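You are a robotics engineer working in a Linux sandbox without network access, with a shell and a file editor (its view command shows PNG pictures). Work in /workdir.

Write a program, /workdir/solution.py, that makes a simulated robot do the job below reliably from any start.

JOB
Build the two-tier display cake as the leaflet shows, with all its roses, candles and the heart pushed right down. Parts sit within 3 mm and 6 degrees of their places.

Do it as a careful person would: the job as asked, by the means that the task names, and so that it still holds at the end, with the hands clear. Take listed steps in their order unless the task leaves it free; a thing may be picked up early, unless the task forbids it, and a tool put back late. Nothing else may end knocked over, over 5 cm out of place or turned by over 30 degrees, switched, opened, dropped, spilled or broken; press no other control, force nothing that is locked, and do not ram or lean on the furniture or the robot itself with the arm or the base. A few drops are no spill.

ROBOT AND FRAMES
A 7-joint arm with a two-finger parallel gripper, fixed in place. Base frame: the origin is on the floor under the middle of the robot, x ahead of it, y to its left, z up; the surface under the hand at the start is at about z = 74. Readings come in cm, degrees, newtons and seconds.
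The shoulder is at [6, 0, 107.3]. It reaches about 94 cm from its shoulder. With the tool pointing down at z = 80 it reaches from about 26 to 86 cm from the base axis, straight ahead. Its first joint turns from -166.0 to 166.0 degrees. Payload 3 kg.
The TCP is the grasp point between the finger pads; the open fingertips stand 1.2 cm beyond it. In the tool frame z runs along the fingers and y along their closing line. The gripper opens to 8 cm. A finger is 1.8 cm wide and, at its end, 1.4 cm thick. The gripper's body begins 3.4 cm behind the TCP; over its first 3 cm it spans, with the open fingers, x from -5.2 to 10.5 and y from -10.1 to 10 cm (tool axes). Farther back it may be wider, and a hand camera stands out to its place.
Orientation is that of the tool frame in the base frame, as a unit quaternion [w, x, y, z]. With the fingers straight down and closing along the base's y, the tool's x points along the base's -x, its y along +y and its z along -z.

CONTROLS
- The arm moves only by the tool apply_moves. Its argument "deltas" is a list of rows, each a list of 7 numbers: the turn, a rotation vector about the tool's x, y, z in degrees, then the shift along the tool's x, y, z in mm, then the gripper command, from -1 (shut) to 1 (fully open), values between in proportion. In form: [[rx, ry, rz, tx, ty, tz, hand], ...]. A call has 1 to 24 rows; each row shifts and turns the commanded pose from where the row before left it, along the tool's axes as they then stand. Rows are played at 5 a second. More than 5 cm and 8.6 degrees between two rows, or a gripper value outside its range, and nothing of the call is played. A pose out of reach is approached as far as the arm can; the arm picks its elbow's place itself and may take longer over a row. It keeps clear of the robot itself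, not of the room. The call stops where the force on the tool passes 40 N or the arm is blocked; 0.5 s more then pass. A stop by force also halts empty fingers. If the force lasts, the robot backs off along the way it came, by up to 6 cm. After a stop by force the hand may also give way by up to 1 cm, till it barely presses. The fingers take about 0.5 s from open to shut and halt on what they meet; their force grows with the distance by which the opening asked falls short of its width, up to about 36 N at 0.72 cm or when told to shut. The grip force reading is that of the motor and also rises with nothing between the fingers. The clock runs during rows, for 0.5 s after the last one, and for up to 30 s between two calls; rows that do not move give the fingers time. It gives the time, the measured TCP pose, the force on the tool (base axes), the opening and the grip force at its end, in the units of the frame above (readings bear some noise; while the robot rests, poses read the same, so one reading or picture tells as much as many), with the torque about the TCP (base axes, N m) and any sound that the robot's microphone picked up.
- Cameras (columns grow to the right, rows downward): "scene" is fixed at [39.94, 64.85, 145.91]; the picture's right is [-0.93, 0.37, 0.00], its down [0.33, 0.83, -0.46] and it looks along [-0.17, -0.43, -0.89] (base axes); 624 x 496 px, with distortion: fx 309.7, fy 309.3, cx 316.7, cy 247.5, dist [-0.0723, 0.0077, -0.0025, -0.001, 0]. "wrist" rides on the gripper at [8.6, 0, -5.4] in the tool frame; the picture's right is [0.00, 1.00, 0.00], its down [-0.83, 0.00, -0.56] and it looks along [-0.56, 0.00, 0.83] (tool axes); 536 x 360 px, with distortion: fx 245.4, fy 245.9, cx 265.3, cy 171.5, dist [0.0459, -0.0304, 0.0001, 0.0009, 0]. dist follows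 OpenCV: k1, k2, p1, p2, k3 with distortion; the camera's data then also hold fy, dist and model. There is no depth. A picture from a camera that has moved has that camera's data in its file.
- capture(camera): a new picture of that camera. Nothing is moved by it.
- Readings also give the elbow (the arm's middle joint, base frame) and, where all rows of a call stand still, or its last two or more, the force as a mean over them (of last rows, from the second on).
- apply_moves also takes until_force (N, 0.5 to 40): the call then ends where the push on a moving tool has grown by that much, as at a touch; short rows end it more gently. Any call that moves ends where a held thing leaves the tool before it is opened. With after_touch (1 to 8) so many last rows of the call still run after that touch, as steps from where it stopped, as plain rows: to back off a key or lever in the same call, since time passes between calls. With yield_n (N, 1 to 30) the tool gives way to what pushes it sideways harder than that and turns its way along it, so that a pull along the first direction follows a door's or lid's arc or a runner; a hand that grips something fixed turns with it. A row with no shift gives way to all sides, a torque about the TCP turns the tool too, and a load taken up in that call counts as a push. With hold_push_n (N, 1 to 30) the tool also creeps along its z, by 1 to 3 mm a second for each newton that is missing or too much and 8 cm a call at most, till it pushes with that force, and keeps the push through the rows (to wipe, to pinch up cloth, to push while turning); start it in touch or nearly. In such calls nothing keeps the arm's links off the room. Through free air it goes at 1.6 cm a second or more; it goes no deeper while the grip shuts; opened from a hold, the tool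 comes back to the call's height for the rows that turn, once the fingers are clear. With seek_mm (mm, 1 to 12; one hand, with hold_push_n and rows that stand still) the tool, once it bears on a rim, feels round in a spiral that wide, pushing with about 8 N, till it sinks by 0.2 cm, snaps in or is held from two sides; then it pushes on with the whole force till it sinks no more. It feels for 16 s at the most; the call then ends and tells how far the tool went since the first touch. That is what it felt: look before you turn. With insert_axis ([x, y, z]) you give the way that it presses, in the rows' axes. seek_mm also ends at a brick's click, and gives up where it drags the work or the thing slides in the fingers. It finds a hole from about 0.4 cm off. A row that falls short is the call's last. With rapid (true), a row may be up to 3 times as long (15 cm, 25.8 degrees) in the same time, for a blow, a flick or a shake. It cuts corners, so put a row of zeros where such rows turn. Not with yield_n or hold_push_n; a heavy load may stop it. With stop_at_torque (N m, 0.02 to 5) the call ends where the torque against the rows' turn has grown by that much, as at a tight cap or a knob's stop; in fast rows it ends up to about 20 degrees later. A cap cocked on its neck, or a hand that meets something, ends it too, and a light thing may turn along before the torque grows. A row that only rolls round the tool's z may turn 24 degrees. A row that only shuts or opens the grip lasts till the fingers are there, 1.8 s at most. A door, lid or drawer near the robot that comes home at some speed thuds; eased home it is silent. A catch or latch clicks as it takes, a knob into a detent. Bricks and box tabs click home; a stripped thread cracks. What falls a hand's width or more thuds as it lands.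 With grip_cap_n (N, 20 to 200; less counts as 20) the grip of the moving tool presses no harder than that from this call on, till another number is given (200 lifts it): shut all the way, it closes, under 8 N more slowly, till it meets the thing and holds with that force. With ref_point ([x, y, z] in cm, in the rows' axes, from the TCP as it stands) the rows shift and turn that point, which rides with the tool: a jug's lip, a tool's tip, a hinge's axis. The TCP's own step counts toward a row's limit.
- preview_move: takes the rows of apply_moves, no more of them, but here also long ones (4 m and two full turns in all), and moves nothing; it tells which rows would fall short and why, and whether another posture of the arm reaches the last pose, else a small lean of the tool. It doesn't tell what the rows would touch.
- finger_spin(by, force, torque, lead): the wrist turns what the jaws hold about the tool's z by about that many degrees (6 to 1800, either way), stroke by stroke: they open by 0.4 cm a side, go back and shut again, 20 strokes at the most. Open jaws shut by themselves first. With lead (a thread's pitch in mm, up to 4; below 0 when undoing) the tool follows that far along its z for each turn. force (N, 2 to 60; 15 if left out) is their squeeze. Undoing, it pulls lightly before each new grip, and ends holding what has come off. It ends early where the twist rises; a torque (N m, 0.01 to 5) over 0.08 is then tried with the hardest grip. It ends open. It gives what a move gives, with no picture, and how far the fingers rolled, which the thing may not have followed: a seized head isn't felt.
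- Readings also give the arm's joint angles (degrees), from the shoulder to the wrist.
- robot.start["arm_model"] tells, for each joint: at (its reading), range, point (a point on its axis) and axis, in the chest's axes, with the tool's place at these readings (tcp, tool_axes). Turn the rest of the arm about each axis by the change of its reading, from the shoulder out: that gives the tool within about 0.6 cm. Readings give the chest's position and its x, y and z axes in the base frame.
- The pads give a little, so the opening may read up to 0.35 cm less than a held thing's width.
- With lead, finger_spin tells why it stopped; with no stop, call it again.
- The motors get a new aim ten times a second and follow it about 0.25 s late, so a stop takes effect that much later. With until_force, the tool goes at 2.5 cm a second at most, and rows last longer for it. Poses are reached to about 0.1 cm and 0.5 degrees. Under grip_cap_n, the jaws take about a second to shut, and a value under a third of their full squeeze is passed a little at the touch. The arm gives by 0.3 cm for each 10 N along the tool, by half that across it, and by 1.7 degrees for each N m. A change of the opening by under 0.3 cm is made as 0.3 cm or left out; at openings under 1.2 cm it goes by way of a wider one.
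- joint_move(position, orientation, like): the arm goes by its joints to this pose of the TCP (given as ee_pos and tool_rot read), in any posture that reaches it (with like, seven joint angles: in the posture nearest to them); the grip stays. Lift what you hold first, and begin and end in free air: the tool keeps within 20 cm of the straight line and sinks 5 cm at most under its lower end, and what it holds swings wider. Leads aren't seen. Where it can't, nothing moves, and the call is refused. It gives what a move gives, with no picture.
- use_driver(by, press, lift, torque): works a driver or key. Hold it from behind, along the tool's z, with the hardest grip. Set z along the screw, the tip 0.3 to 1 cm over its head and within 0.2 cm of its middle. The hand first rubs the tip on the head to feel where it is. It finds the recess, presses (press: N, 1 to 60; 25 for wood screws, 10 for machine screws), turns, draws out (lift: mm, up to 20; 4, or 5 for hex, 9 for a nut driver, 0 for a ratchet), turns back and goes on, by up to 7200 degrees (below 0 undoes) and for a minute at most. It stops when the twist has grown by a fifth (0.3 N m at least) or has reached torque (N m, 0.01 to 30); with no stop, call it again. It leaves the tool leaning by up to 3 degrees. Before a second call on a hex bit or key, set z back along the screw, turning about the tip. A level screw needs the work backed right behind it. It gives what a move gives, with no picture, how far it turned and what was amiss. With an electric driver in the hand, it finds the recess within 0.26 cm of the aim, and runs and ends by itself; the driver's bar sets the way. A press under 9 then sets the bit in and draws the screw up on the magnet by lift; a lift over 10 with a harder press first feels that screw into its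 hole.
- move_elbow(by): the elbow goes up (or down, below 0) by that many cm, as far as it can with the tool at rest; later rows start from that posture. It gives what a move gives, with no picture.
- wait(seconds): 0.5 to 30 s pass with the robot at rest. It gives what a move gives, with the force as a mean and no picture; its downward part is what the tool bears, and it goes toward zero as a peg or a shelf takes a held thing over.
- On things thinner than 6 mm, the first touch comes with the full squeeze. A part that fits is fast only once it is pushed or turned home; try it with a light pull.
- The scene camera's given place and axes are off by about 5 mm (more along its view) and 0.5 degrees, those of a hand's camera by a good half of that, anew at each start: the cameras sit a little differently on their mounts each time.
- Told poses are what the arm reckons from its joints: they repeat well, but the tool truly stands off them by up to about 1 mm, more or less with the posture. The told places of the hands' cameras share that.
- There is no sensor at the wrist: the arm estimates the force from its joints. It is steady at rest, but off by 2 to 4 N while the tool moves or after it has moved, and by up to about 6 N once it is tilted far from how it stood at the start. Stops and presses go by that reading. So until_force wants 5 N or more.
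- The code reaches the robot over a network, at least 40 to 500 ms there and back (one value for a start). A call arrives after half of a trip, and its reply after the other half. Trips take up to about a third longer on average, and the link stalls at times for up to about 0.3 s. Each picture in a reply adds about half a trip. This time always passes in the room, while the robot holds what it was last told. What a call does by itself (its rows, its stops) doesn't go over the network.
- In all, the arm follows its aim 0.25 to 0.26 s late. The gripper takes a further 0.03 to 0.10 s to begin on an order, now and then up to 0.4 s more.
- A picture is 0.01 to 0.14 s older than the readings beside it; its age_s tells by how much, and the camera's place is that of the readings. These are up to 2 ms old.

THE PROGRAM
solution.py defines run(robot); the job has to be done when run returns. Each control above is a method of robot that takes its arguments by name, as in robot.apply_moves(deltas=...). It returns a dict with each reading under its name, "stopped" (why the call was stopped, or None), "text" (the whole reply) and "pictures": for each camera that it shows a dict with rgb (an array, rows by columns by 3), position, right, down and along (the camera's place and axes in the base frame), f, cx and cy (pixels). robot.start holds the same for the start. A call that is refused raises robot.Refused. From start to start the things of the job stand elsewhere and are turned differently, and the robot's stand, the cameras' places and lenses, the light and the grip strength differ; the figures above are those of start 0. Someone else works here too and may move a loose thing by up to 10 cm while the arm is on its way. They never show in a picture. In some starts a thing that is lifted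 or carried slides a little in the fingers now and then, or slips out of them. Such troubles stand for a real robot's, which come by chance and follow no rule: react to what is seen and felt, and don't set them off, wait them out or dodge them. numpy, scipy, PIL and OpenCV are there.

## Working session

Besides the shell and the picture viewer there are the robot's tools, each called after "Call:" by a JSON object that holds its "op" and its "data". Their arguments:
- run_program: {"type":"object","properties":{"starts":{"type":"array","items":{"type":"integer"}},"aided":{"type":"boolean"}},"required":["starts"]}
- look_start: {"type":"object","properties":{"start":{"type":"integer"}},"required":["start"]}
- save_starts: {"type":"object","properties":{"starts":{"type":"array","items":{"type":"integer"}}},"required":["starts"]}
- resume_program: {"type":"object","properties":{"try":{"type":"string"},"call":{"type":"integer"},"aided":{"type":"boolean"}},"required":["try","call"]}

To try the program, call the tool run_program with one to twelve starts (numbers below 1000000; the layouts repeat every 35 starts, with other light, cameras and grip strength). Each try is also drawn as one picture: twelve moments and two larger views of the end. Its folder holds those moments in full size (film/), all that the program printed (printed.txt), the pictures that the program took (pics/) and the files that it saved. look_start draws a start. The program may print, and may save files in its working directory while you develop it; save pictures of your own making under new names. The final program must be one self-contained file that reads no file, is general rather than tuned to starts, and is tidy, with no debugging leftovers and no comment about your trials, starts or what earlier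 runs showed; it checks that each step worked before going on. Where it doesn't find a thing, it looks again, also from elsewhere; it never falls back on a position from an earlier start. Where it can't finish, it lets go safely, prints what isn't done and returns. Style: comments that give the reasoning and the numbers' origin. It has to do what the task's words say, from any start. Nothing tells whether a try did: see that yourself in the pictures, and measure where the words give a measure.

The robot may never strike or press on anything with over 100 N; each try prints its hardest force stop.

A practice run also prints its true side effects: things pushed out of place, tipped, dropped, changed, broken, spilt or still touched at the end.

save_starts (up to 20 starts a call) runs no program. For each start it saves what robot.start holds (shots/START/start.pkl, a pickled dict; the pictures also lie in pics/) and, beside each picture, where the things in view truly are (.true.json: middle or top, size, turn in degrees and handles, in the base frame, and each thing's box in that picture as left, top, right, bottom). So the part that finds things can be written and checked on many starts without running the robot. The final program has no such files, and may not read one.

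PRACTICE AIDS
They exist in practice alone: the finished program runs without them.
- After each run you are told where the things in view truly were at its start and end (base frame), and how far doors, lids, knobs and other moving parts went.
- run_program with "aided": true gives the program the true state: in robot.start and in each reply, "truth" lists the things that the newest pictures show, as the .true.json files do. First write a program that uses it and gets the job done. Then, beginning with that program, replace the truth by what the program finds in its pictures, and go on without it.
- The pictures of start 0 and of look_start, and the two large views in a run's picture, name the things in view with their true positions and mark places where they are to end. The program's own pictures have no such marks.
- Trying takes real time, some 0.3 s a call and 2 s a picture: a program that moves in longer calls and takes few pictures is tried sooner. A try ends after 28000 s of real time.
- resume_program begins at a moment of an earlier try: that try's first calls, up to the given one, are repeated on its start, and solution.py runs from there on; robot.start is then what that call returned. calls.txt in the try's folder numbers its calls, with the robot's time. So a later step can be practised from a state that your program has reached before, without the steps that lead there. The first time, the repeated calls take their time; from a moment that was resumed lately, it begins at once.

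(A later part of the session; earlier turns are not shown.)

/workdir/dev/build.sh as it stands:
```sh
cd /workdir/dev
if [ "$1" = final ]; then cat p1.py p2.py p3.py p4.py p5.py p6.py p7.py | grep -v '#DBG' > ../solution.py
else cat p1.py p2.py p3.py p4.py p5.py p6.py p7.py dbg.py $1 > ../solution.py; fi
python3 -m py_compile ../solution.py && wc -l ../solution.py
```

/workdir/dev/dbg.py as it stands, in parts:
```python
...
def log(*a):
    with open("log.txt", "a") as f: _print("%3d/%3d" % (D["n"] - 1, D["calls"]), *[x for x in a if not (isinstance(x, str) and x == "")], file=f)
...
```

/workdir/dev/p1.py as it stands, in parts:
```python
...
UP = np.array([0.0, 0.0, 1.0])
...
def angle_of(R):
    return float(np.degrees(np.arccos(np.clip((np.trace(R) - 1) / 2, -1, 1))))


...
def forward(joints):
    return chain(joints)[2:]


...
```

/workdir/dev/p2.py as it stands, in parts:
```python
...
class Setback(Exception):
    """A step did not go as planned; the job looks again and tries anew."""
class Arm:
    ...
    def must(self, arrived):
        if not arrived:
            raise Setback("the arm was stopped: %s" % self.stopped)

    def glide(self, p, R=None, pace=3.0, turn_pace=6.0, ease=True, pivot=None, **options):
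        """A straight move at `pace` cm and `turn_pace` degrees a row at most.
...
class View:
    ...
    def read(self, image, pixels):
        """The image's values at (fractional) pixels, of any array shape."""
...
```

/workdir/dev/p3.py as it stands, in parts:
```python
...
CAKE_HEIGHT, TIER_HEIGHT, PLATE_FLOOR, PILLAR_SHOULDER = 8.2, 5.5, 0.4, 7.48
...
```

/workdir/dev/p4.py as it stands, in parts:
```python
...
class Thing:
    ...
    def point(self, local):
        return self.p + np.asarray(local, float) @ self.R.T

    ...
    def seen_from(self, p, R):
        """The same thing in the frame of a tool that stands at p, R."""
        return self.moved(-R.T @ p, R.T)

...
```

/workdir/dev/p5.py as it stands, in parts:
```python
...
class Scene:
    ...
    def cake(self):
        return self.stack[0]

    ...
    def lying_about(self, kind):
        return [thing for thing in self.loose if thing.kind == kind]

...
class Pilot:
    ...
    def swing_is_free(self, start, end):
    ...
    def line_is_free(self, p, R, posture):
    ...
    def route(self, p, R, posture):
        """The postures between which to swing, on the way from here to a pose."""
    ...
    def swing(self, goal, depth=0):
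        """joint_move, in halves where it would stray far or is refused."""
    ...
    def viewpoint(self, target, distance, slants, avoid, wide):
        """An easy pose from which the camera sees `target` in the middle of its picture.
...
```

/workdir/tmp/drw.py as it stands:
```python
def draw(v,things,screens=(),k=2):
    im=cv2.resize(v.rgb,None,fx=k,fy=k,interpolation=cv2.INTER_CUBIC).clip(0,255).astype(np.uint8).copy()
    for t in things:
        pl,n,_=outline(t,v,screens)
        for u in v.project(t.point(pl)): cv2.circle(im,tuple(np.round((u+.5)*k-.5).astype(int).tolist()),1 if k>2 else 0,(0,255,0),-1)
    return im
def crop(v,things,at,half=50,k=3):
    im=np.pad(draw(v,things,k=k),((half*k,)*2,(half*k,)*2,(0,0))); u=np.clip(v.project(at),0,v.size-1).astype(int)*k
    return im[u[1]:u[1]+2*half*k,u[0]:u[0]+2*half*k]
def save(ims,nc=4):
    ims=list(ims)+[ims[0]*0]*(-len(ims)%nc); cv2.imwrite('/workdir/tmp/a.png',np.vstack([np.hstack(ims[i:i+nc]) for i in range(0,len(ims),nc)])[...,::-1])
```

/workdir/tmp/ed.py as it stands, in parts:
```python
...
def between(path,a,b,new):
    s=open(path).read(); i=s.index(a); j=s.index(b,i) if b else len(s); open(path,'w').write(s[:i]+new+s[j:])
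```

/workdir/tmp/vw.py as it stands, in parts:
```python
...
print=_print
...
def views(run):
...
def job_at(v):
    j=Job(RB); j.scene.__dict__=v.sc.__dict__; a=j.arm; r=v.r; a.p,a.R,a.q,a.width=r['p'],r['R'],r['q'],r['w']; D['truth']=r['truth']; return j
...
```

View /workdir/tmp/a.png

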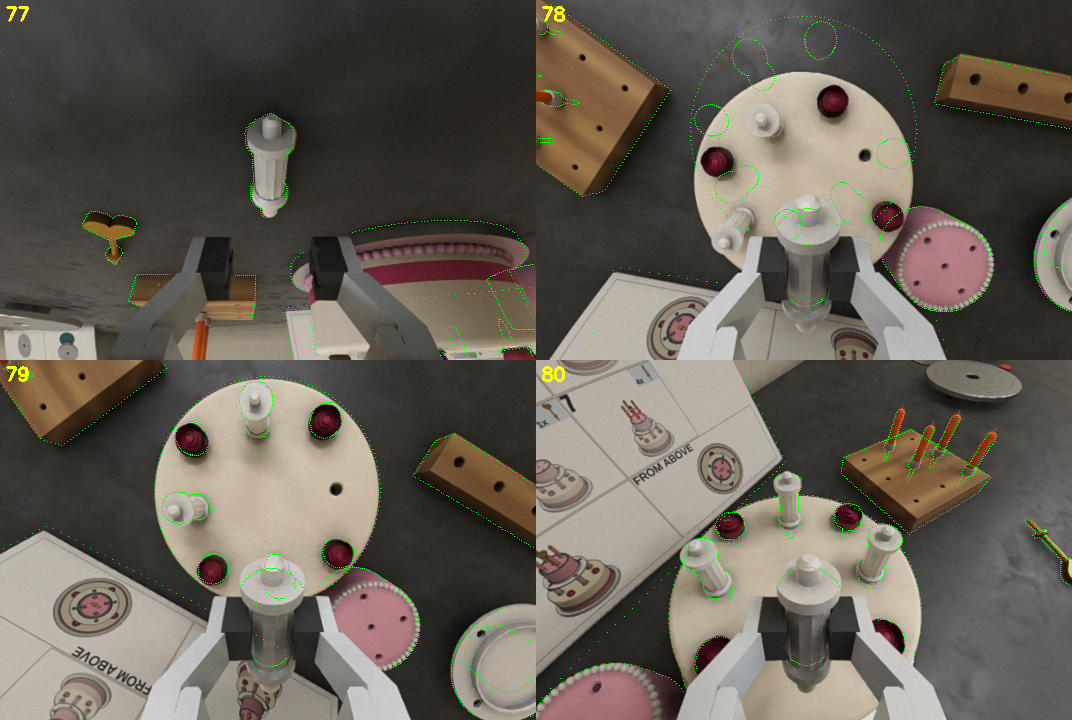

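```bash
cd /workdir && cp solution.py tmp/keep.py && cat > solution.py <<'EOF'
def run(robot):
    s = robot.start
    print(s["ee_pos"], s["tool_rot"], s["joint angles"], s["wrist_force"], s["wrist_torque"], s["text"][:300])
EOF
python3 - <<'EOF'
exec(open('/workdir/tmp/vw.py').read().split("if __name__")[0])
V=views('043_start71')
for i in (70,72,75,76,77,78,79):
    v=V[i]; print(i, v['call'], v['p'], v['q'], [(u['name'],u['centre'],u['yaw']) for u in v['truth'] if u['name']=='display cake'], v['stack'][0][1])
EOF
```

```text
Traceback (most recent call last):
  File "<stdin>", line 1, in <module>
  File "<string>", line 3, in <module>
NameError: name '_print' is not defined. Did you mean: 'print'?
```

Call:
{"op": "resume_program", "data": {"try": "043_start71", "call": 366}}

```text
start 71: the program ran to its end; ended at 720 s after 0 calls; force stops 0; side effects: none; picture: runs/044_start71/film.png
truly, at the start (base frame, cm): cake pillar middle [42.0, -5.8, 75.1], turned -10.0 degrees; sugar rose middle [62.0, -27.4, 76.7], turned -117.0 degrees; cake pillar middle [43.9, 9.5, 75.1], turned -160.0 degrees; sugar rose middle [59.6, -32.0, 76.7], turned -117.0 degrees; cake pillar middle [80.8, -1.5, 75.1], turned 40.0 degrees; sugar rose middle [57.3, -36.7, 76.7], turned -117.0 degrees; cake pillar middle [79.0, -12.3, 75.1], turned -149.0 degrees; sugar rose middle [66.6, -29.7, 76.7], turned -117.0 degrees; separator plate middle [70.5, 27.6, 77.6], turned -57.0 degrees; top tier middle [74.2, 9.0, 76.7], turned -90.0 degrees; heart topper middle [44.8, -30.9, 74.6], turned -135.0 degrees; cake candle middle [64.3, -34.3, 78.9], turned -117.0 degrees; cake candle middle [62.0, -39.0, 78.9], turned -117.0 degrees; cake candle middle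 [71.3, -32.0, 78.9], turned -117.0 degrees; cake candle middle [68.9, -36.7, 78.9], turned -117.0 degrees; pillar block middle [54.6, 16.5, 75.5], turned -90.0 degrees
truly, at the end (base frame, cm): cake pillar middle [68.0, -12.4, 83.9], turned -141.0 degrees; sugar rose middle [71.5, -8.0, 81.9], turned -76.0 degrees; cake pillar middle [68.0, -3.6, 83.9], turned -89.0 degrees; sugar rose middle [63.7, -0.2, 81.9], turned 134.0 degrees; cake pillar middle [59.3, -12.4, 83.9], turned 165.0 degrees; sugar rose middle [55.8, -8.0, 81.9], turned 85.0 degrees; cake pillar middle [78.4, -19.4, 75.1], turned 173.0 degrees; sugar rose middle [63.6, -15.7, 81.9], turned 115.0 degrees; separator plate middle [70.5, 27.6, 77.6], turned -57.0 degrees; top tier middle [74.2, 9.0, 76.7], turned -90.0 degrees; heart topper middle [44.8, -30.9, 74.6], turned -135.0 degrees; cake candle middle [64.3, -34.4, 78.9], turned -116.0 degrees; cake candle middle [62.0, -39.0, 78.9], turned -116.0 degrees; cake candle middle [57.4, -36.7, 78.9], turned 143.0 degrees; cake candle middle [69.0, -36.7, 78.9], turned -116.0 degrees; display cake middle [63.6, -8.0, 78.1], turned -90.0 degrees
[39.21, -13.67, 90.59] [0.155, 0.192, 0.969, -0.029] [99.6, 42.7, -103.8, 166.1, 83.6, 35.2, -55.1] [0.1, 1.0, -1.0] [-0.04, -0.18, -0.09] clock: 720.1
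ee_pos: [39.21, -13.67, 90.59]
tool_rot: [0.155, 0.192, 0.969, -0.029]
wrist_force: [0.1, 1.0, -1.0]
wrist_torque: [-0.04, -0.18, -0.09]
gripper_width: 0.0
grip_force: 21.9
joint angles: [99.6, 42.7, -103.8, 166.1, 83.6, 35.2, -55.1]
elbow: [10.63, 21.01, 131.89]
joints allow a turn abo
```

Call:
{"op": "resume_program", "data": {"try": "043_start71", "call": 367}}

```text
start 71: the program ran to its end; ended at 722 s after 0 calls; force stops 1, the hardest at 40 N; side effects: none; picture: runs/045_start71/film.png
truly, at the start (base frame, cm): cake pillar middle [42.0, -5.8, 75.1], turned -10.0 degrees; sugar rose middle [62.0, -27.4, 76.7], turned -117.0 degrees; cake pillar middle [43.9, 9.5, 75.1], turned -160.0 degrees; sugar rose middle [59.6, -32.0, 76.7], turned -117.0 degrees; cake pillar middle [80.8, -1.5, 75.1], turned 40.0 degrees; sugar rose middle [57.3, -36.7, 76.7], turned -117.0 degrees; cake pillar middle [79.0, -12.3, 75.1], turned -149.0 degrees; sugar rose middle [66.6, -29.7, 76.7], turned -117.0 degrees; separator plate middle [70.5, 27.6, 77.6], turned -57.0 degrees; top tier middle [74.2, 9.0, 76.7], turned -90.0 degrees; heart topper middle [44.8, -30.9, 74.6], turned -135.0 degrees; cake candle middle [64.3, -34.3, 78.9], turned -117.0 degrees; cake candle middle [62.0, -39.0, 78.9], turned -117.0 degrees; cake candle middle [71.3, -32.0, 78.9], turned -117.0 degrees; cake candle middle [68.9, -36.7, 78.9], turned -117.0 degrees; pillar block middle [54.6, 16.5, 75.5], turned -90.0 degrees
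truly, at the end (base frame, cm): cake pillar middle [68.2, -12.4, 83.9], turned -141.0 degrees; sugar rose middle [71.7, -8.0, 81.9], turned -77.0 degrees; cake pillar middle [68.3, -3.6, 83.9], turned -89.0 degrees; sugar rose middle [63.9, -0.1, 81.9], turned 134.0 degrees; cake pillar middle [59.5, -12.3, 83.9], turned 165.0 degrees; sugar rose middle [56.1, -8.0, 81.9], turned 84.0 degrees; cake pillar middle [78.4, -19.4, 75.1], turned 173.0 degrees; sugar rose middle [63.8, -15.7, 81.9], turned 115.0 degrees; top tier middle [74.2, 9.0, 76.7], turned -90.0 degrees; heart topper middle [44.8, -30.9, 74.6], turned -135.0 degrees; cake candle middle [64.3, -34.4, 78.9], turned -116.0 degrees; cake candle middle [62.0, -39.0, 78.9], turned -116.0 degrees; cake candle middle [57.4, -36.7, 78.9], turned 143.0 degrees; cake candle middle [69.0, -36.7, 78.9], turned -116.0 degrees; display cake middle [63.9, -8.0, 78.1], turned -90.0 degrees; pillar block middle [54.6, 16.5, 75.5], turned -90.0 degrees
[53.31, -4.3, 81.66] [-0.144, 0.079, 0.986, 0.041] [53.1, 41.5, -59.2, 126.4, 47.1, 60.1, -30.0] [1.1, -1.5, 0.8] [0.32, -0.06, -0.06] clock: 722.3
ee_pos: [53.31, -4.3, 81.66]
tool_rot: [-0.144, 0.079, 0.986, 0.041]
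wrist_force: [1.1, -1.5, 0.8]
wrist_torque: [0.32, -0.06, -0.06]
gripper_width: 0.0
grip_force: 0.2
joint angles: [53.1, 41.5, -59.2, 126.4, 47.1, 60.1, -30.0]
elbow: [26.13, 15.01, 128.19]
chest position: [0.01, -0.0,
```

```bash
cd /workdir && cp tmp/keep.py solution.py && cat tmp/vw.py | head -30; cat > tmp/c1.py <<'EOF'
exec(open('/workdir/tmp/vw.py').read().split("if __name__")[0])
V=views('043_start71')
for i in (75,76,77,78,79):
    v=V[i]; print(i, v['call'], v['p'], v['q'])
q0=np.array([99.6, 42.7, -103.8, 166.1, 83.6, 35.2, -55.1]); q1=np.array([53.1, 41.5, -59.2, 126.4, 47.1, 60.1, -30.0])
print(q1-q0)
for t in np.linspace(0,2.6,14):
    q=q0+(q1-q0)*t; print("%.1f"%t, q, forward(q)[0])
EOF
OMP_NUM_THREADS=1 python3 tmp/c1.py
```

```text
import glob,sys
exec(open('/workdir/solution.py').read().replace('_run = run','')); exec(open('/workdir/tmp/drw.py').read())
print=_print
def log(*a): print(*a)
def views(run):
    d=sorted(glob.glob('/workdir/runs/*%s/views.pkl'%run))[-1]; f=open(d,'rb'); out=[]
    while True:
        try: r=pickle.load(f)
        except EOFError: return out
        v=View(r['pic'],r['mount'],r['gains']); v.hide_fingers(r['p'],r['R'],r['w']); v.r=r; sc=Scene()
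        for g in ('fixtures','stack','loose'): setattr(sc,g,[Thing(*t) for t in r[g]])
        for w in r['walls']:
            o=(Box if 'axes' in w else Can).__new__(Box if 'axes' in w else Can); o.__dict__=dict(w,size=999); sc.walls.append(o)
        sc.held=Thing(*r['held'][0]) if r['held'] else None; v.sc=sc; v.held=[sc.held.moved(r['p'],r['R'])] if sc.held else []; out.append(v)
class RB:
    start=dict(ee_pos=[40,26,111.5],tool_rot=[0,0,1,0],gripper_width=8,wrist_force=[0,0,0]); start['joint angles']=[37,-22,0,135,0,67,37]; Refused=KeyError
def job_at(v):
    j=Job(RB); j.scene.__dict__=v.sc.__dict__; a=j.arm; r=v.r; a.p,a.R,a.q,a.width=r['p'],r['R'],r['q'],r['w']; D['truth']=r['truth']; return j
if __name__=='__main__':
    V=views(sys.argv[1]); ims=[]; k=float(sys.argv[3]) if len(sys.argv)>3 else 1
    for i in eval(sys.argv[2]):
        v=V[i]; im=draw(v,v.sc.things()+v.held,v.sc.solids() if 0 else (),k=int(np.ceil(k))); im=cv2.resize(im,(int(536*k),int(360*k)),interpolation=cv2.INTER_AREA); cv2.putText(im,str(i),(5,20),0,.6,(255,255,0),2); ims.append(im)
    save(ims,min(len(ims),int(sys.argv[4]) if len(sys.argv)>4 else 3))Traceback (most recent call last):
  File "/workdir/tmp/c1.py", line 4, in <module>
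    v=V[i]; print(i, v['call'], v['p'], v['q'])
                     ~^^^^^^^^
TypeError: 'View' object is not subscriptable
```

```bash
cd /workdir && cat > tmp/c1.py <<'EOF'
exec(open('/workdir/tmp/vw.py').read().split("if __name__")[0])
V=views('043_start71')
for i in (75,76,77,78,79):
    v=V[i].r; print(i, v['call'], v['p'], v['q'])
q0=np.array([99.6, 42.7, -103.8, 166.1, 83.6, 35.2, -55.1]); q1=np.array([53.1, 41.5, -59.2, 126.4, 47.1, 60.1, -30.0])
print(q1-q0)
for t in np.linspace(0,2.6,8):
    q=q0+(q1-q0)*t; print("%.1f"%t, q, forward(q)[0])
j=job_at(V[77]); a=j.arm; sc=j.scene
part=min(sc.lying_about('pillar'),key=lambda t:t.p[0]); sc.loose.remove(part)
sc.held=part.seen_from(a.p-5*UP,a.R); a.width=1.56
print(a.p,a.q)
pose=j.pilot.viewpoint(sc.cake.point(UP*CAKE_HEIGHT),22,(0,15,30),[],None); print(pose[0],pose[2])
way=j.pilot.route(*pose)
for q in way: print(q, forward(q)[0])
for t in np.linspace(0,1,8):
    q=way[0]+(way[1]-way[0])*t; print("%.1f"%t, q, forward(q)[0])
EOF
OMP_NUM_THREADS=1 python3 tmp/c1.py
```

```text
75 352 [ 50.21 -16.79  90.08] [-14.7  21.8  -1.6 114.2 -11.2  80.2 -69. ]
76 354 [ 43.68 -10.31  86.52] [ -6.8   4.5  -1.1 147.2 -31.6  48.1 -32.5]
77 359 [ 39.17 -13.8   80.5 ] [  18.9   15.5  -27.3  150.7  129.2    3.  -112.8]
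78 373 [68.72 -7.14 95.46] [ -2.   38.4  -3.2  77.2  -4.9  90.6 -14.2]
79 375 [72.45 -4.74 95.44] [  0.8  44.3  -1.2  67.6 -12.3  92.1 -27.8]
[-46.5  -1.2  44.6 -39.7 -36.5  24.9  25.1]
0.0 [  99.6   42.7 -103.8  166.1   83.6   35.2  -55.1] [ 39.25 -13.65  90.6 ]
0.4 [ 82.33  42.25 -87.23 151.35  70.04  44.45 -45.78] [ 46.04 -10.26  87.55]
0.7 [ 65.06  41.81 -70.67 136.61  56.49  53.7  -36.45] [50.75 -6.62 83.66]
1.1 [ 47.79  41.36 -54.1  121.86  42.93  62.95 -27.13] [54.49 -3.43 81.19]
1.5 [ 30.51  40.92 -37.54 107.12  29.37  72.19 -17.81] [58.53 -1.72 81.64]
1.9 [ 13.24  40.47 -20.97  92.37  15.81  81.44  -8.49] [63.33 -2.81 85.67]
2.2 [-4.03 40.03 -4.41 77.63  2.26 90.69  0.84] [67.93 -7.92 93.36]
2.6 [-21.3   39.58  12.16  62.88 -11.3   99.94  10.16] [ 69.92 -17.44 104.27]
[ 39.17 -13.8   80.5 ] [  18.9   15.5  -27.3  150.7  129.2    3.  -112.8]
[68.73 -9.01 95.47] [-7.44 39.91 -1.38 74.51  1.47 92.75  1.  ]
[-36.76 -16.34  24.57 172.23  36.77   6.17 -25.52] [ 39.14 -13.77  90.46]
[-7.45 39.15 -1.39 73.53  1.46 94.47  1.03] [68.71 -9.01 96.97]
0.0 [-36.76 -16.34  24.57 172.23  36.77   6.17 -25.52] [ 39.14 -13.77  90.46]
0.1 [-32.57  -8.42  20.86 158.13  31.73  18.78 -21.73] [ 47.16 -10.41  91.78]
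0.3 [-28.39  -0.49  17.16 144.03  26.68  31.4  -17.94] [53.66 -8.   93.33]
0.4 [-24.2    7.44  13.45 129.93  21.64  44.01 -14.14] [58.79 -6.72 94.66]
0.6 [-20.01  15.37   9.74 115.83  16.59  56.63 -10.35] [62.72 -6.47 95.56]
0.7 [-15.82  23.3    6.03 101.73  11.55  69.24  -6.56] [65.6  -7.03 96.08]
0.9 [-11.64  31.23   2.32  87.63   6.5   81.86  -2.77] [67.55 -8.02 96.44]
1.0 [-7.45 39.15 -1.39 73.53  1.46 94.47  1.03] [68.71 -9.01 96.97]
```

```bash
cd /workdir && cat > tmp/e1.py <<'EOF'
exec(open('tmp/ed.py').read())
between('dev/p5.py', '    def travel(self, p, R, posture):', '    def viewpoint(', '''    def swing_over(self, p, R, posture):
        """Goes out into the open, and swings from there to the open near a pose."""
        arm = self.arm
        for _ in range(6):
            out, *way = self.route(p, R, posture)
            if dist(forward(out)[0], arm.p) > 0.5:
                arm.must(arm.glide(forward(out)[0]))
            log("    posture off by %.0f" % np.abs(arm.q - out).max(), self.swing_is_free(arm.q, way[0])) if np.abs(arm.q - out).max() > 8 else 0  #DBG
            # The arm picks its elbow's place itself, and from another posture than the foreseen
            # one the hand takes quite another path: each swing is checked as it will really be.
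            while way and (np.abs(arm.q - out).max() < 1 or self.swing_is_free(arm.q, way[0])):
                out = way.pop(0)
                self.swing(out)
                log("    swing ends off by %.0f" % np.abs(arm.q - out).max()) if np.abs(arm.q - out).max() > 4 else 0  #DBG
            if not way:
                return
            log("    new route")  #DBG
        raise Setback("the arm does not take the planned postures")

    def travel(self, p, R, posture):
        """Takes the hand to a pose by a free way."""
        arm = self.arm
        if angle_of(arm.R.T @ R) > 60 or not self.line_is_free(p, R, posture):
            self.swing_over(p, R, posture)
        if dist(p, arm.p) > 0.3 or angle_of(arm.R.T @ R) > 1.5:
            arm.must(arm.glide(p, R))

''')
EOF
cat tmp/ed.py; python3 tmp/e1.py && sed -n 150,190p dev/p5.py && bash dev/build.sh
```

```text
def sub(path, *pairs):
    s=open(path).read()
    for a,b in pairs:
        assert s.count(a)==1,(path,a,s.count(a))
        s=s.replace(a,b)
    open(path,'w').write(s)
def between(path,a,b,new):
    s=open(path).read(); i=s.index(a); j=s.index(b,i) if b else len(s); open(path,'w').write(s[:i]+new+s[j:])
        start = self.arm.q
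        ends = forward(start)[0], forward(goal)[0]
        middle = forward((start + goal) / 2)[0]
        if np.linalg.norm(middle - np.mean(ends, 0)) < 9 or depth > 2:
            try:
                return self.arm.must(self.arm.swing_to(goal))
            except self.arm.robot.Refused:
                if depth > 2:
                    raise Setback("the arm can't swing there")
        self.swing((start + goal) / 2, depth + 1)
        self.swing(goal, depth + 1)

    def swing_over(self, p, R, posture):
        """Goes out into the open, and swings from there to the open near a pose."""
        arm = self.arm
        for _ in range(6):
            out, *way = self.route(p, R, posture)
            if dist(forward(out)[0], arm.p) > 0.5:
                arm.must(arm.glide(forward(out)[0]))
            log("    posture off by %.0f" % np.abs(arm.q - out).max(), self.swing_is_free(arm.q, way[0])) if np.abs(arm.q - out).max() > 8 else 0  #DBG
            # The arm picks its elbow's place itself, and from another posture than the foreseen
            # one the hand takes quite another path: each swing is checked as it will really be.
            while way and (np.abs(arm.q - out).max() < 1 or self.swing_is_free(arm.q, way[0])):
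                out = way.pop(0)
                self.swing(out)
                log("    swing ends off by %.0f" % np.abs(arm.q - out).max()) if np.abs(arm.q - out).max() > 4 else 0  #DBG
            if not way:
                return
            log("    new route")  #DBG
        raise Setback("the arm does not take the planned postures")

    def travel(self, p, R, posture):
        """Takes the hand to a pose by a free way."""
        arm = self.arm
        if angle_of(arm.R.T @ R) > 60 or not self.line_is_free(p, R, posture):
            self.swing_over(p, R, posture)
        if dist(p, arm.p) > 0.3 or angle_of(arm.R.T @ R) > 1.5:
            arm.must(arm.glide(p, R))

    def viewpoint(self, target, distance, slants, avoid, wide):
        """An easy pose from which the camera sees `target` in the middle of its picture.
2651 ../solution.py
```

Call:
{"op": "run_program", "data": {"starts": [71,74,75,76,77,78], "aided": true}}

```text
start 71: the program ran to its end; ended at 1089 s after 599 calls; force stops 0; side effects: none; picture: runs/046_start71/film.png
truly, at the start (base frame, cm): cake pillar middle [42.0, -5.8, 75.1], turned -10.0 degrees; sugar rose middle [62.0, -27.4, 76.7], turned -117.0 degrees; cake pillar middle [43.9, 9.5, 75.1], turned -160.0 degrees; sugar rose middle [59.6, -32.0, 76.7], turned -117.0 degrees; cake pillar middle [80.8, -1.5, 75.1], turned 40.0 degrees; sugar rose middle [57.3, -36.7, 76.7], turned -117.0 degrees; cake pillar middle [79.0, -12.3, 75.1], turned -149.0 degrees; sugar rose middle [66.6, -29.7, 76.7], turned -117.0 degrees; separator plate middle [70.5, 27.6, 77.6], turned -57.0 degrees; top tier middle [74.2, 9.0, 76.7], turned -90.0 degrees; heart topper middle [44.8, -30.9, 74.6], turned -135.0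 degrees; cake candle middle [64.3, -34.3, 78.9], turned -117.0 degrees; cake candle middle [62.0, -39.0, 78.9], turned -117.0 degrees; cake candle middle [71.3, -32.0, 78.9], turned -117.0 degrees; cake candle middle [68.9, -36.7, 78.9], turned -117.0 degrees; pillar block middle [54.6, 16.5, 75.5], turned -90.0 degrees
truly, at the end (base frame, cm): cake pillar middle [68.0, -12.4, 83.9], turned -141.0 degrees; sugar rose middle [63.6, -0.2, 81.9], turned 23.0 degrees; cake pillar middle [59.3, -12.3, 83.9], turned 170.0 degrees; sugar rose middle [63.6, -15.8, 81.9], turned -46.0 degrees; cake pillar middle [59.2, -3.6, 83.9], turned 68.0 degrees; sugar rose middle [55.8, -8.0, 81.9], turned 124.0 degrees; separator plate middle [63.7, -8.0, 87.8], turned 180.0 degrees; top tier middle [63.7, -8.0, 90.3], turned 180.0 degrees; heart topper middle [63.7, -8.0, 95.5], turned 91.0 degrees; cake candle middle [61.3, -10.4, 95.0], turned -117.0 degrees; cake candle middle [66.2, -10.4, 95.0], turned -167.0 degrees; cake candle middle [66.1, -5.6, 95.0], turned -96.0 degrees; cake candle middle [61.3, -5.6, 95.0], turned -126.0 degrees; display cake middle [63.6, -8.0, 78.1], turned -90.0 degrees; pillar block middle [54.6, 16.5, 75.5], turned -90.0 degrees; decoration block middle [64.3, -34.3, 75.5], turned -117.0 degrees
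The cake is built.
VERDICT ro3 0.03 t0 | pi3 0.11 t0 | pl1 0.09 t0 y-0 | ti1 0.10 t0 y-0 | he1 0.09 t0 y1 | ca4 0.19 t0

start 74: the program ran to its end; ended at 1179 s after 667 calls; force stops 0; side effects: none; picture: runs/046_start74/film.png
truly, at the start (base frame, cm): cake pillar middle [43.0, 1.1, 75.1], turned 175.0 degrees; sugar rose middle [45.2, -28.8, 76.7], turned -70.0 degrees; cake pillar middle [75.1, 0.9, 75.1], turned -151.0 degrees; sugar rose middle [47.0, -33.7, 76.7], turned -70.0 degrees; cake pillar middle [56.5, 10.5, 75.1], turned -162.0 degrees; sugar rose middle [48.7, -38.6, 76.7], turned -70.0 degrees; cake pillar middle [73.5, -15.8, 75.1], turned -96.0 degrees; sugar rose middle [50.1, -27.0, 76.7], turned -70.0 degrees; separator plate middle [66.3, 24.8, 77.6], turned -87.0 degrees; top tier middle [70.3, 10.1, 76.7], turned -90.0 degrees; heart topper middle [72.7, -23.5, 74.6], turned 83.0 degrees; cake candle middle [51.9, -31.9, 78.9], turned -70.0 degrees; cake candle middle [53.6, -36.8, 78.9], turned -70.0 degrees; cake candle middle [55.0, -25.3, 78.9], turned -70.0 degrees; cake candle middle [56.8, -30.2, 78.9], turned -70.0 degrees; pillar block middle [49.6, 16.5, 75.5], turned -90.0 degrees
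truly, at the end (base frame, cm): cake pillar middle [63.0, -12.4, 83.9], turned -129.0 degrees; cake pillar middle [54.2, -3.6, 83.9], turned -64.0 degrees; sugar rose middle [50.8, -8.0, 81.9], turned 130.0 degrees; cake pillar middle [54.2, -12.4, 83.9], turned -164.0 degrees; sugar rose middle [58.6, -15.8, 81.9], turned 169.0 degrees; separator plate middle [58.6, -7.9, 87.8], turned -180.0 degrees; top tier middle [58.5, -7.9, 90.3], turned 180.0 degrees; heart topper middle [58.5, -7.9, 95.5], turned -89.0 degrees; cake candle middle [56.1, -10.3, 95.0], turned 20.0 degrees; cake candle middle [60.9, -5.6, 95.0], turned 71.0 degrees; cake candle middle [60.9, -10.3, 95.0], turned -39.0 degrees; cake candle middle [56.1, -5.5, 95.0], turned -38.0 degrees; display cake middle [58.6, -8.0, 78.1], turned -90.0 degrees; pillar block middle [49.6, 16.5, 75.5], turned -90.0 degrees; decoration block middle [51.9, -31.9, 75.5], turned -70.0 degrees
The cake is built.
VERDICT ro2 0.01 t0 | pi3 0.01 t0 | pl1 0.10 t0 y0 | ti1 0.15 t0 y0 | he1 0.14 t0 y1 | ca4 0.15 t0

start 75: the program ran to its end; ended at 1151 s after 654 calls; force stops 0; side effects: none; picture: runs/046_start75/film.png
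truly, at the start (base frame, cm): cake pillar middle [49.3, 29.0, 75.1], turned -95.0 degrees; sugar rose middle [56.9, -25.7, 76.7], turned -93.0 degrees; cake pillar middle [68.8, 9.9, 75.1], turned 77.0 degrees; sugar rose middle [56.6, -30.9, 76.7], turned -93.0 degrees; cake pillar middle [66.5, 14.2, 75.1], turned 98.0 degrees; sugar rose middle [56.4, -36.1, 76.7], turned -93.0 degrees; cake pillar middle [90.3, 19.2, 75.1], turned -70.0 degrees; sugar rose middle [62.1, -26.0, 76.7], turned -93.0 degrees; separator plate middle [71.4, 25.1, 77.6], turned -83.0 degrees; top tier middle [81.2, 9.0, 76.7], turned -89.0 degrees; heart topper middle [84.4, -40.2, 74.6], turned -22.0 degrees; cake candle middle [61.8, -31.2, 78.9], turned -93.0 degrees; cake candle middle [61.6, -36.4, 78.9], turned -93.0 degrees; cake candle middle [67.3, -26.3, 78.9], turned -93.0 degrees; cake candle middle [67.0, -31.5, 78.9], turned -93.0 degrees; display cake middle [68.6, -8.0, 78.1], turned -90.0 degrees
truly, at the end (base frame, cm): cake pillar middle [73.0, -12.4, 83.9], turned 144.0 degrees; cake pillar middle [64.2, -3.6, 83.9], turned -9.0 degrees; sugar rose middle [68.6, -15.7, 81.9], turned -153.0 degrees; cake pillar middle [64.2, -12.3, 83.9], turned -136.0 degrees; sugar rose middle [60.8, -8.0, 81.9], turned 136.0 degrees; separator plate middle [68.6, -8.0, 87.8], turned -180.0 degrees; top tier middle [68.7, -8.0, 90.3], turned 180.0 degrees; heart topper middle [68.7, -8.0, 95.5], turned 90.0 degrees; cake candle middle [71.1, -5.5, 95.0], turned 6.0 degrees; cake candle middle [66.3, -10.3, 95.0], turned -14.0 degrees; cake candle middle [71.1, -10.4, 95.0], turned -74.0 degrees; cake candle middle [66.3, -5.5, 95.0], turned -103.0 degrees; display cake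 middle [68.6, -8.0, 78.1], turned -90.0 degrees; decoration block middle [61.8, -31.2, 75.5], turned -93.0 degrees; pillar block middle [58.1, 20.1, 75.5], turned -90.0 degrees
The cake is built. | 1x the arm was stopped: stopped in row 7: t
VERDICT ro2 0.08 t0 | pi3 0.06 t0 | pl1 0.03 t0 y0 | ti1 0.12 t0 y0 | he1 0.10 t0 y0 | ca4 0.12 t0

start 76: the program ran to its end; ended at 1098 s after 548 calls; force stops 0; side effects: none; picture: runs/046_start76/film.png
truly, at the start (base frame, cm): cake pillar middle [10.2, 67.6, 75.1], turned -17.0 degrees; sugar rose middle [53.8, 32.4, 76.7], turned -53.0 degrees; cake pillar middle [21.4, 62.6, 75.1], turned -135.0 degrees; sugar rose middle [57.0, 28.3, 76.7], turned -53.0 degrees; cake pillar middle [26.2, 48.9, 75.1], turned 21.0 degrees; sugar rose middle [60.1, 24.1, 76.7], turned -53.0 degrees; cake pillar middle [21.6, 41.8, 75.1], turned -131.0 degrees; sugar rose middle [58.0, 35.6, 76.7], turned -53.0 degrees; separator plate middle [29.9, 82.9, 77.6], turned -13.0 degrees; top tier middle [46.9, 74.6, 76.7], turned -45.0 degrees; heart topper middle [79.1, 41.0, 74.6], turned 132.0 degrees; cake candle middle [61.1, 31.4, 78.9], turned -53.0 degrees; cake candle middle [64.3, 27.3, 78.9], turned -53.0 degrees; cake candle middle [62.1, 38.7, 78.9], turned -53.0 degrees; cake candle middle [65.3, 34.6, 78.9], turned -53.0 degrees; decoration block middle [61.1, 31.4, 75.5], turned -53.0 degrees
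truly, at the end (base frame, cm): cake pillar middle [50.7, 47.2, 83.9], turned -139.0 degrees; cake pillar middle [44.5, 53.4, 83.9], turned -26.0 degrees; sugar rose middle [45.1, 59.0, 81.9], turned -59.0 degrees; cake pillar middle [50.6, 59.7, 83.9], turned 76.0 degrees; sugar rose middle [56.1, 47.9, 81.9], turned -128.0 degrees; sugar rose middle [45.2, 48.0, 81.9], turned -147.0 degrees; separator plate middle [50.7, 53.6, 87.8], turned -45.0 degrees; top tier middle [50.6, 53.5, 90.3], turned 45.0 degrees; heart topper middle [50.6, 53.6, 95.5], turned 137.0 degrees; cake candle middle [50.7, 50.2, 95.0], turned -108.0 degrees; cake candle middle [47.2, 53.5, 95.0], turned -178.0 degrees; cake candle middle [54.0, 53.6, 95.0], turned 13.0 degrees; cake candle middle [50.6, 56.9, 95.0], turned -47.0 degrees; display cake middle [50.6, 53.5, 78.1], turned -45.0 degrees; decoration block middle [61.1, 31.4, 75.5], turned -53.0 degrees; pillar block middle [26.9, 64.4, 75.5], turned -45.0 degrees
The cake is built. | 1x the arm was stopped: stopped in row 7: t
VERDICT ro3 0.10 t0 | pi3 0.08 t0 | pl1 0.15 t0 y-0 | ti1 0.08 t0 y-0 | he1 0.14 t0 y2 | ca4 0.14 t0

start 77: the program ran to its end; ended at 1522 s after 708 calls; force stops 0; side effects: none; picture: runs/046_start77/film.png
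truly, at the start (base frame, cm): cake pillar middle [49.1, 76.2, 75.1], turned 40.0 degrees; sugar rose middle [66.2, 19.8, 76.7], turned -23.0 degrees; cake pillar middle [25.8, 28.9, 75.1], turned 102.0 degrees; sugar rose middle [71.0, 17.8, 76.7], turned -23.0 degrees; cake pillar middle [37.9, 37.9, 75.1], turned -130.0 degrees; sugar rose middle [75.8, 15.8, 76.7], turned -23.0 degrees; cake pillar middle [61.3, 58.4, 75.1], turned -41.0 degrees; sugar rose middle [68.2, 24.6, 76.7], turned -23.0 degrees; separator plate middle [31.3, 70.0, 77.6], turned -38.0 degrees; top tier middle [50.6, 63.0, 76.7], turned -45.0 degrees; heart topper middle [53.3, 13.2, 74.6], turned -179.0 degrees; cake candle middle [73.0, 22.6, 78.9], turned -23.0 degrees; cake candle middle [77.8, 20.6, 78.9], turned -23.0 degrees; cake candle middle [70.2, 29.4, 78.9], turned -23.0 degrees; cake candle middle [75.0, 27.4, 78.9], turned -23.0 degrees; display cake middle [54.2, 42.9, 78.1], turned -45.0 degrees
truly, at the end (base frame, cm): cake pillar middle [54.2, 36.7, 83.9], turned -130.0 degrees; sugar rose middle [59.7, 48.4, 81.9], turned -18.0 degrees; sugar rose middle [59.7, 37.3, 81.9], turned 172.0 degrees; cake pillar middle [54.2, 49.0, 83.9], turned 24.0 degrees; sugar rose middle [48.6, 48.3, 81.9], turned -67.0 degrees; cake pillar middle [48.0, 42.8, 83.9], turned 35.0 degrees; sugar rose middle [48.7, 37.3, 81.9], turned -178.0 degrees; separator plate middle [54.2, 42.9, 87.8], turned 135.0 degrees; top tier middle [54.2, 42.9, 90.3], turned 134.0 degrees; heart topper middle [54.1, 42.9, 95.5], turned 134.0 degrees; cake candle middle [54.1, 39.5, 95.0], turned 98.0 degrees; cake candle middle [57.6, 42.8, 95.0], turned 111.0 degrees; cake candle middle [50.7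, 43.0, 95.0], turned -56.0 degrees; cake candle middle [54.2, 46.3, 95.0], turned -48.0 degrees; display cake middle [54.2, 42.8, 78.1], turned -45.0 degrees; pillar block middle [30.5, 53.8, 75.5], turned -45.0 degrees
The cake is built.
VERDICT ro4 0.06 t0 | pi3 0.08 t0 | pl1 0.07 t0 y-0 | ti1 0.09 t0 y-1 | he1 0.11 t0 y-1 | ca4 0.21 t0

start 78: the program ran to its end; ended at 1034 s after 513 calls; force stops 0; side effects: none; picture: runs/046_start78/film.png
truly, at the start (base frame, cm): cake pillar middle [37.3, 57.9, 75.1], turned 44.0 degrees; sugar rose middle [68.1, 33.7, 76.7], turned -52.0 degrees; cake pillar middle [37.8, 32.8, 75.1], turned -16.0 degrees; sugar rose middle [71.2, 29.6, 76.7], turned -52.0 degrees; cake pillar middle [12.2, 61.0, 75.1], turned 163.0 degrees; sugar rose middle [74.4, 25.4, 76.7], turned -52.0 degrees; cake pillar middle [19.2, 53.6, 75.1], turned 12.0 degrees; sugar rose middle [72.2, 36.9, 76.7], turned -52.0 degrees; separator plate middle [31.4, 75.4, 77.6], turned -33.0 degrees; top tier middle [47.0, 66.5, 76.7], turned -45.0 degrees; heart topper middle [49.6, 23.2, 74.6], turned -100.0 degrees; cake candle middle [75.4, 32.7, 78.9], turned -52.0 degrees; cake candle middle [78.5, 28.6, 78.9], turned -52.0 degrees; cake candle middle [76.3, 40.0, 78.9], turned -52.0 degrees; cake candle middle [79.5, 35.9, 78.9], turned -52.0 degrees; display cake middle [50.6, 46.4, 78.1], turned -45.0 degrees
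truly, at the end (base frame, cm): cake pillar middle [44.4, 46.4, 83.9], turned 72.0 degrees; cake pillar middle [56.9, 46.4, 83.9], turned -116.0 degrees; sugar rose middle [45.1, 51.9, 81.9], turned -168.0 degrees; cake pillar middle [50.7, 40.2, 83.9], turned -165.0 degrees; sugar rose middle [45.1, 40.9, 81.9], turned -116.0 degrees; sugar rose middle [56.2, 40.9, 81.9], turned 163.0 degrees; separator plate middle [50.7, 46.4, 87.8], turned 135.0 degrees; top tier middle [50.7, 46.4, 90.3], turned 134.0 degrees; heart topper middle [50.7, 46.4, 95.5], turned 134.0 degrees; cake candle middle [50.7, 49.9, 95.0], turned -177.0 degrees; cake candle middle [54.0, 46.4, 95.0], turned 153.0 degrees; cake candle middle [47.3, 46.5, 95.0], turned -57.0 degrees; cake candle middle [50.6, 43.0, 95.0], turned -17.0 degrees; display cake middle [50.6, 46.4, 78.1], turned -45.0 degrees; pillar block middle [26.9, 57.3, 75.5], turned -45.0 degrees
The cake is built.
VERDICT ro3 0.04 t0 | pi3 0.05 t0 | pl1 0.06 t0 y-0 | ti1 0.08 t0 y-1 | he1 0.06 t0 y-1 | ca4 0.12 t0
```

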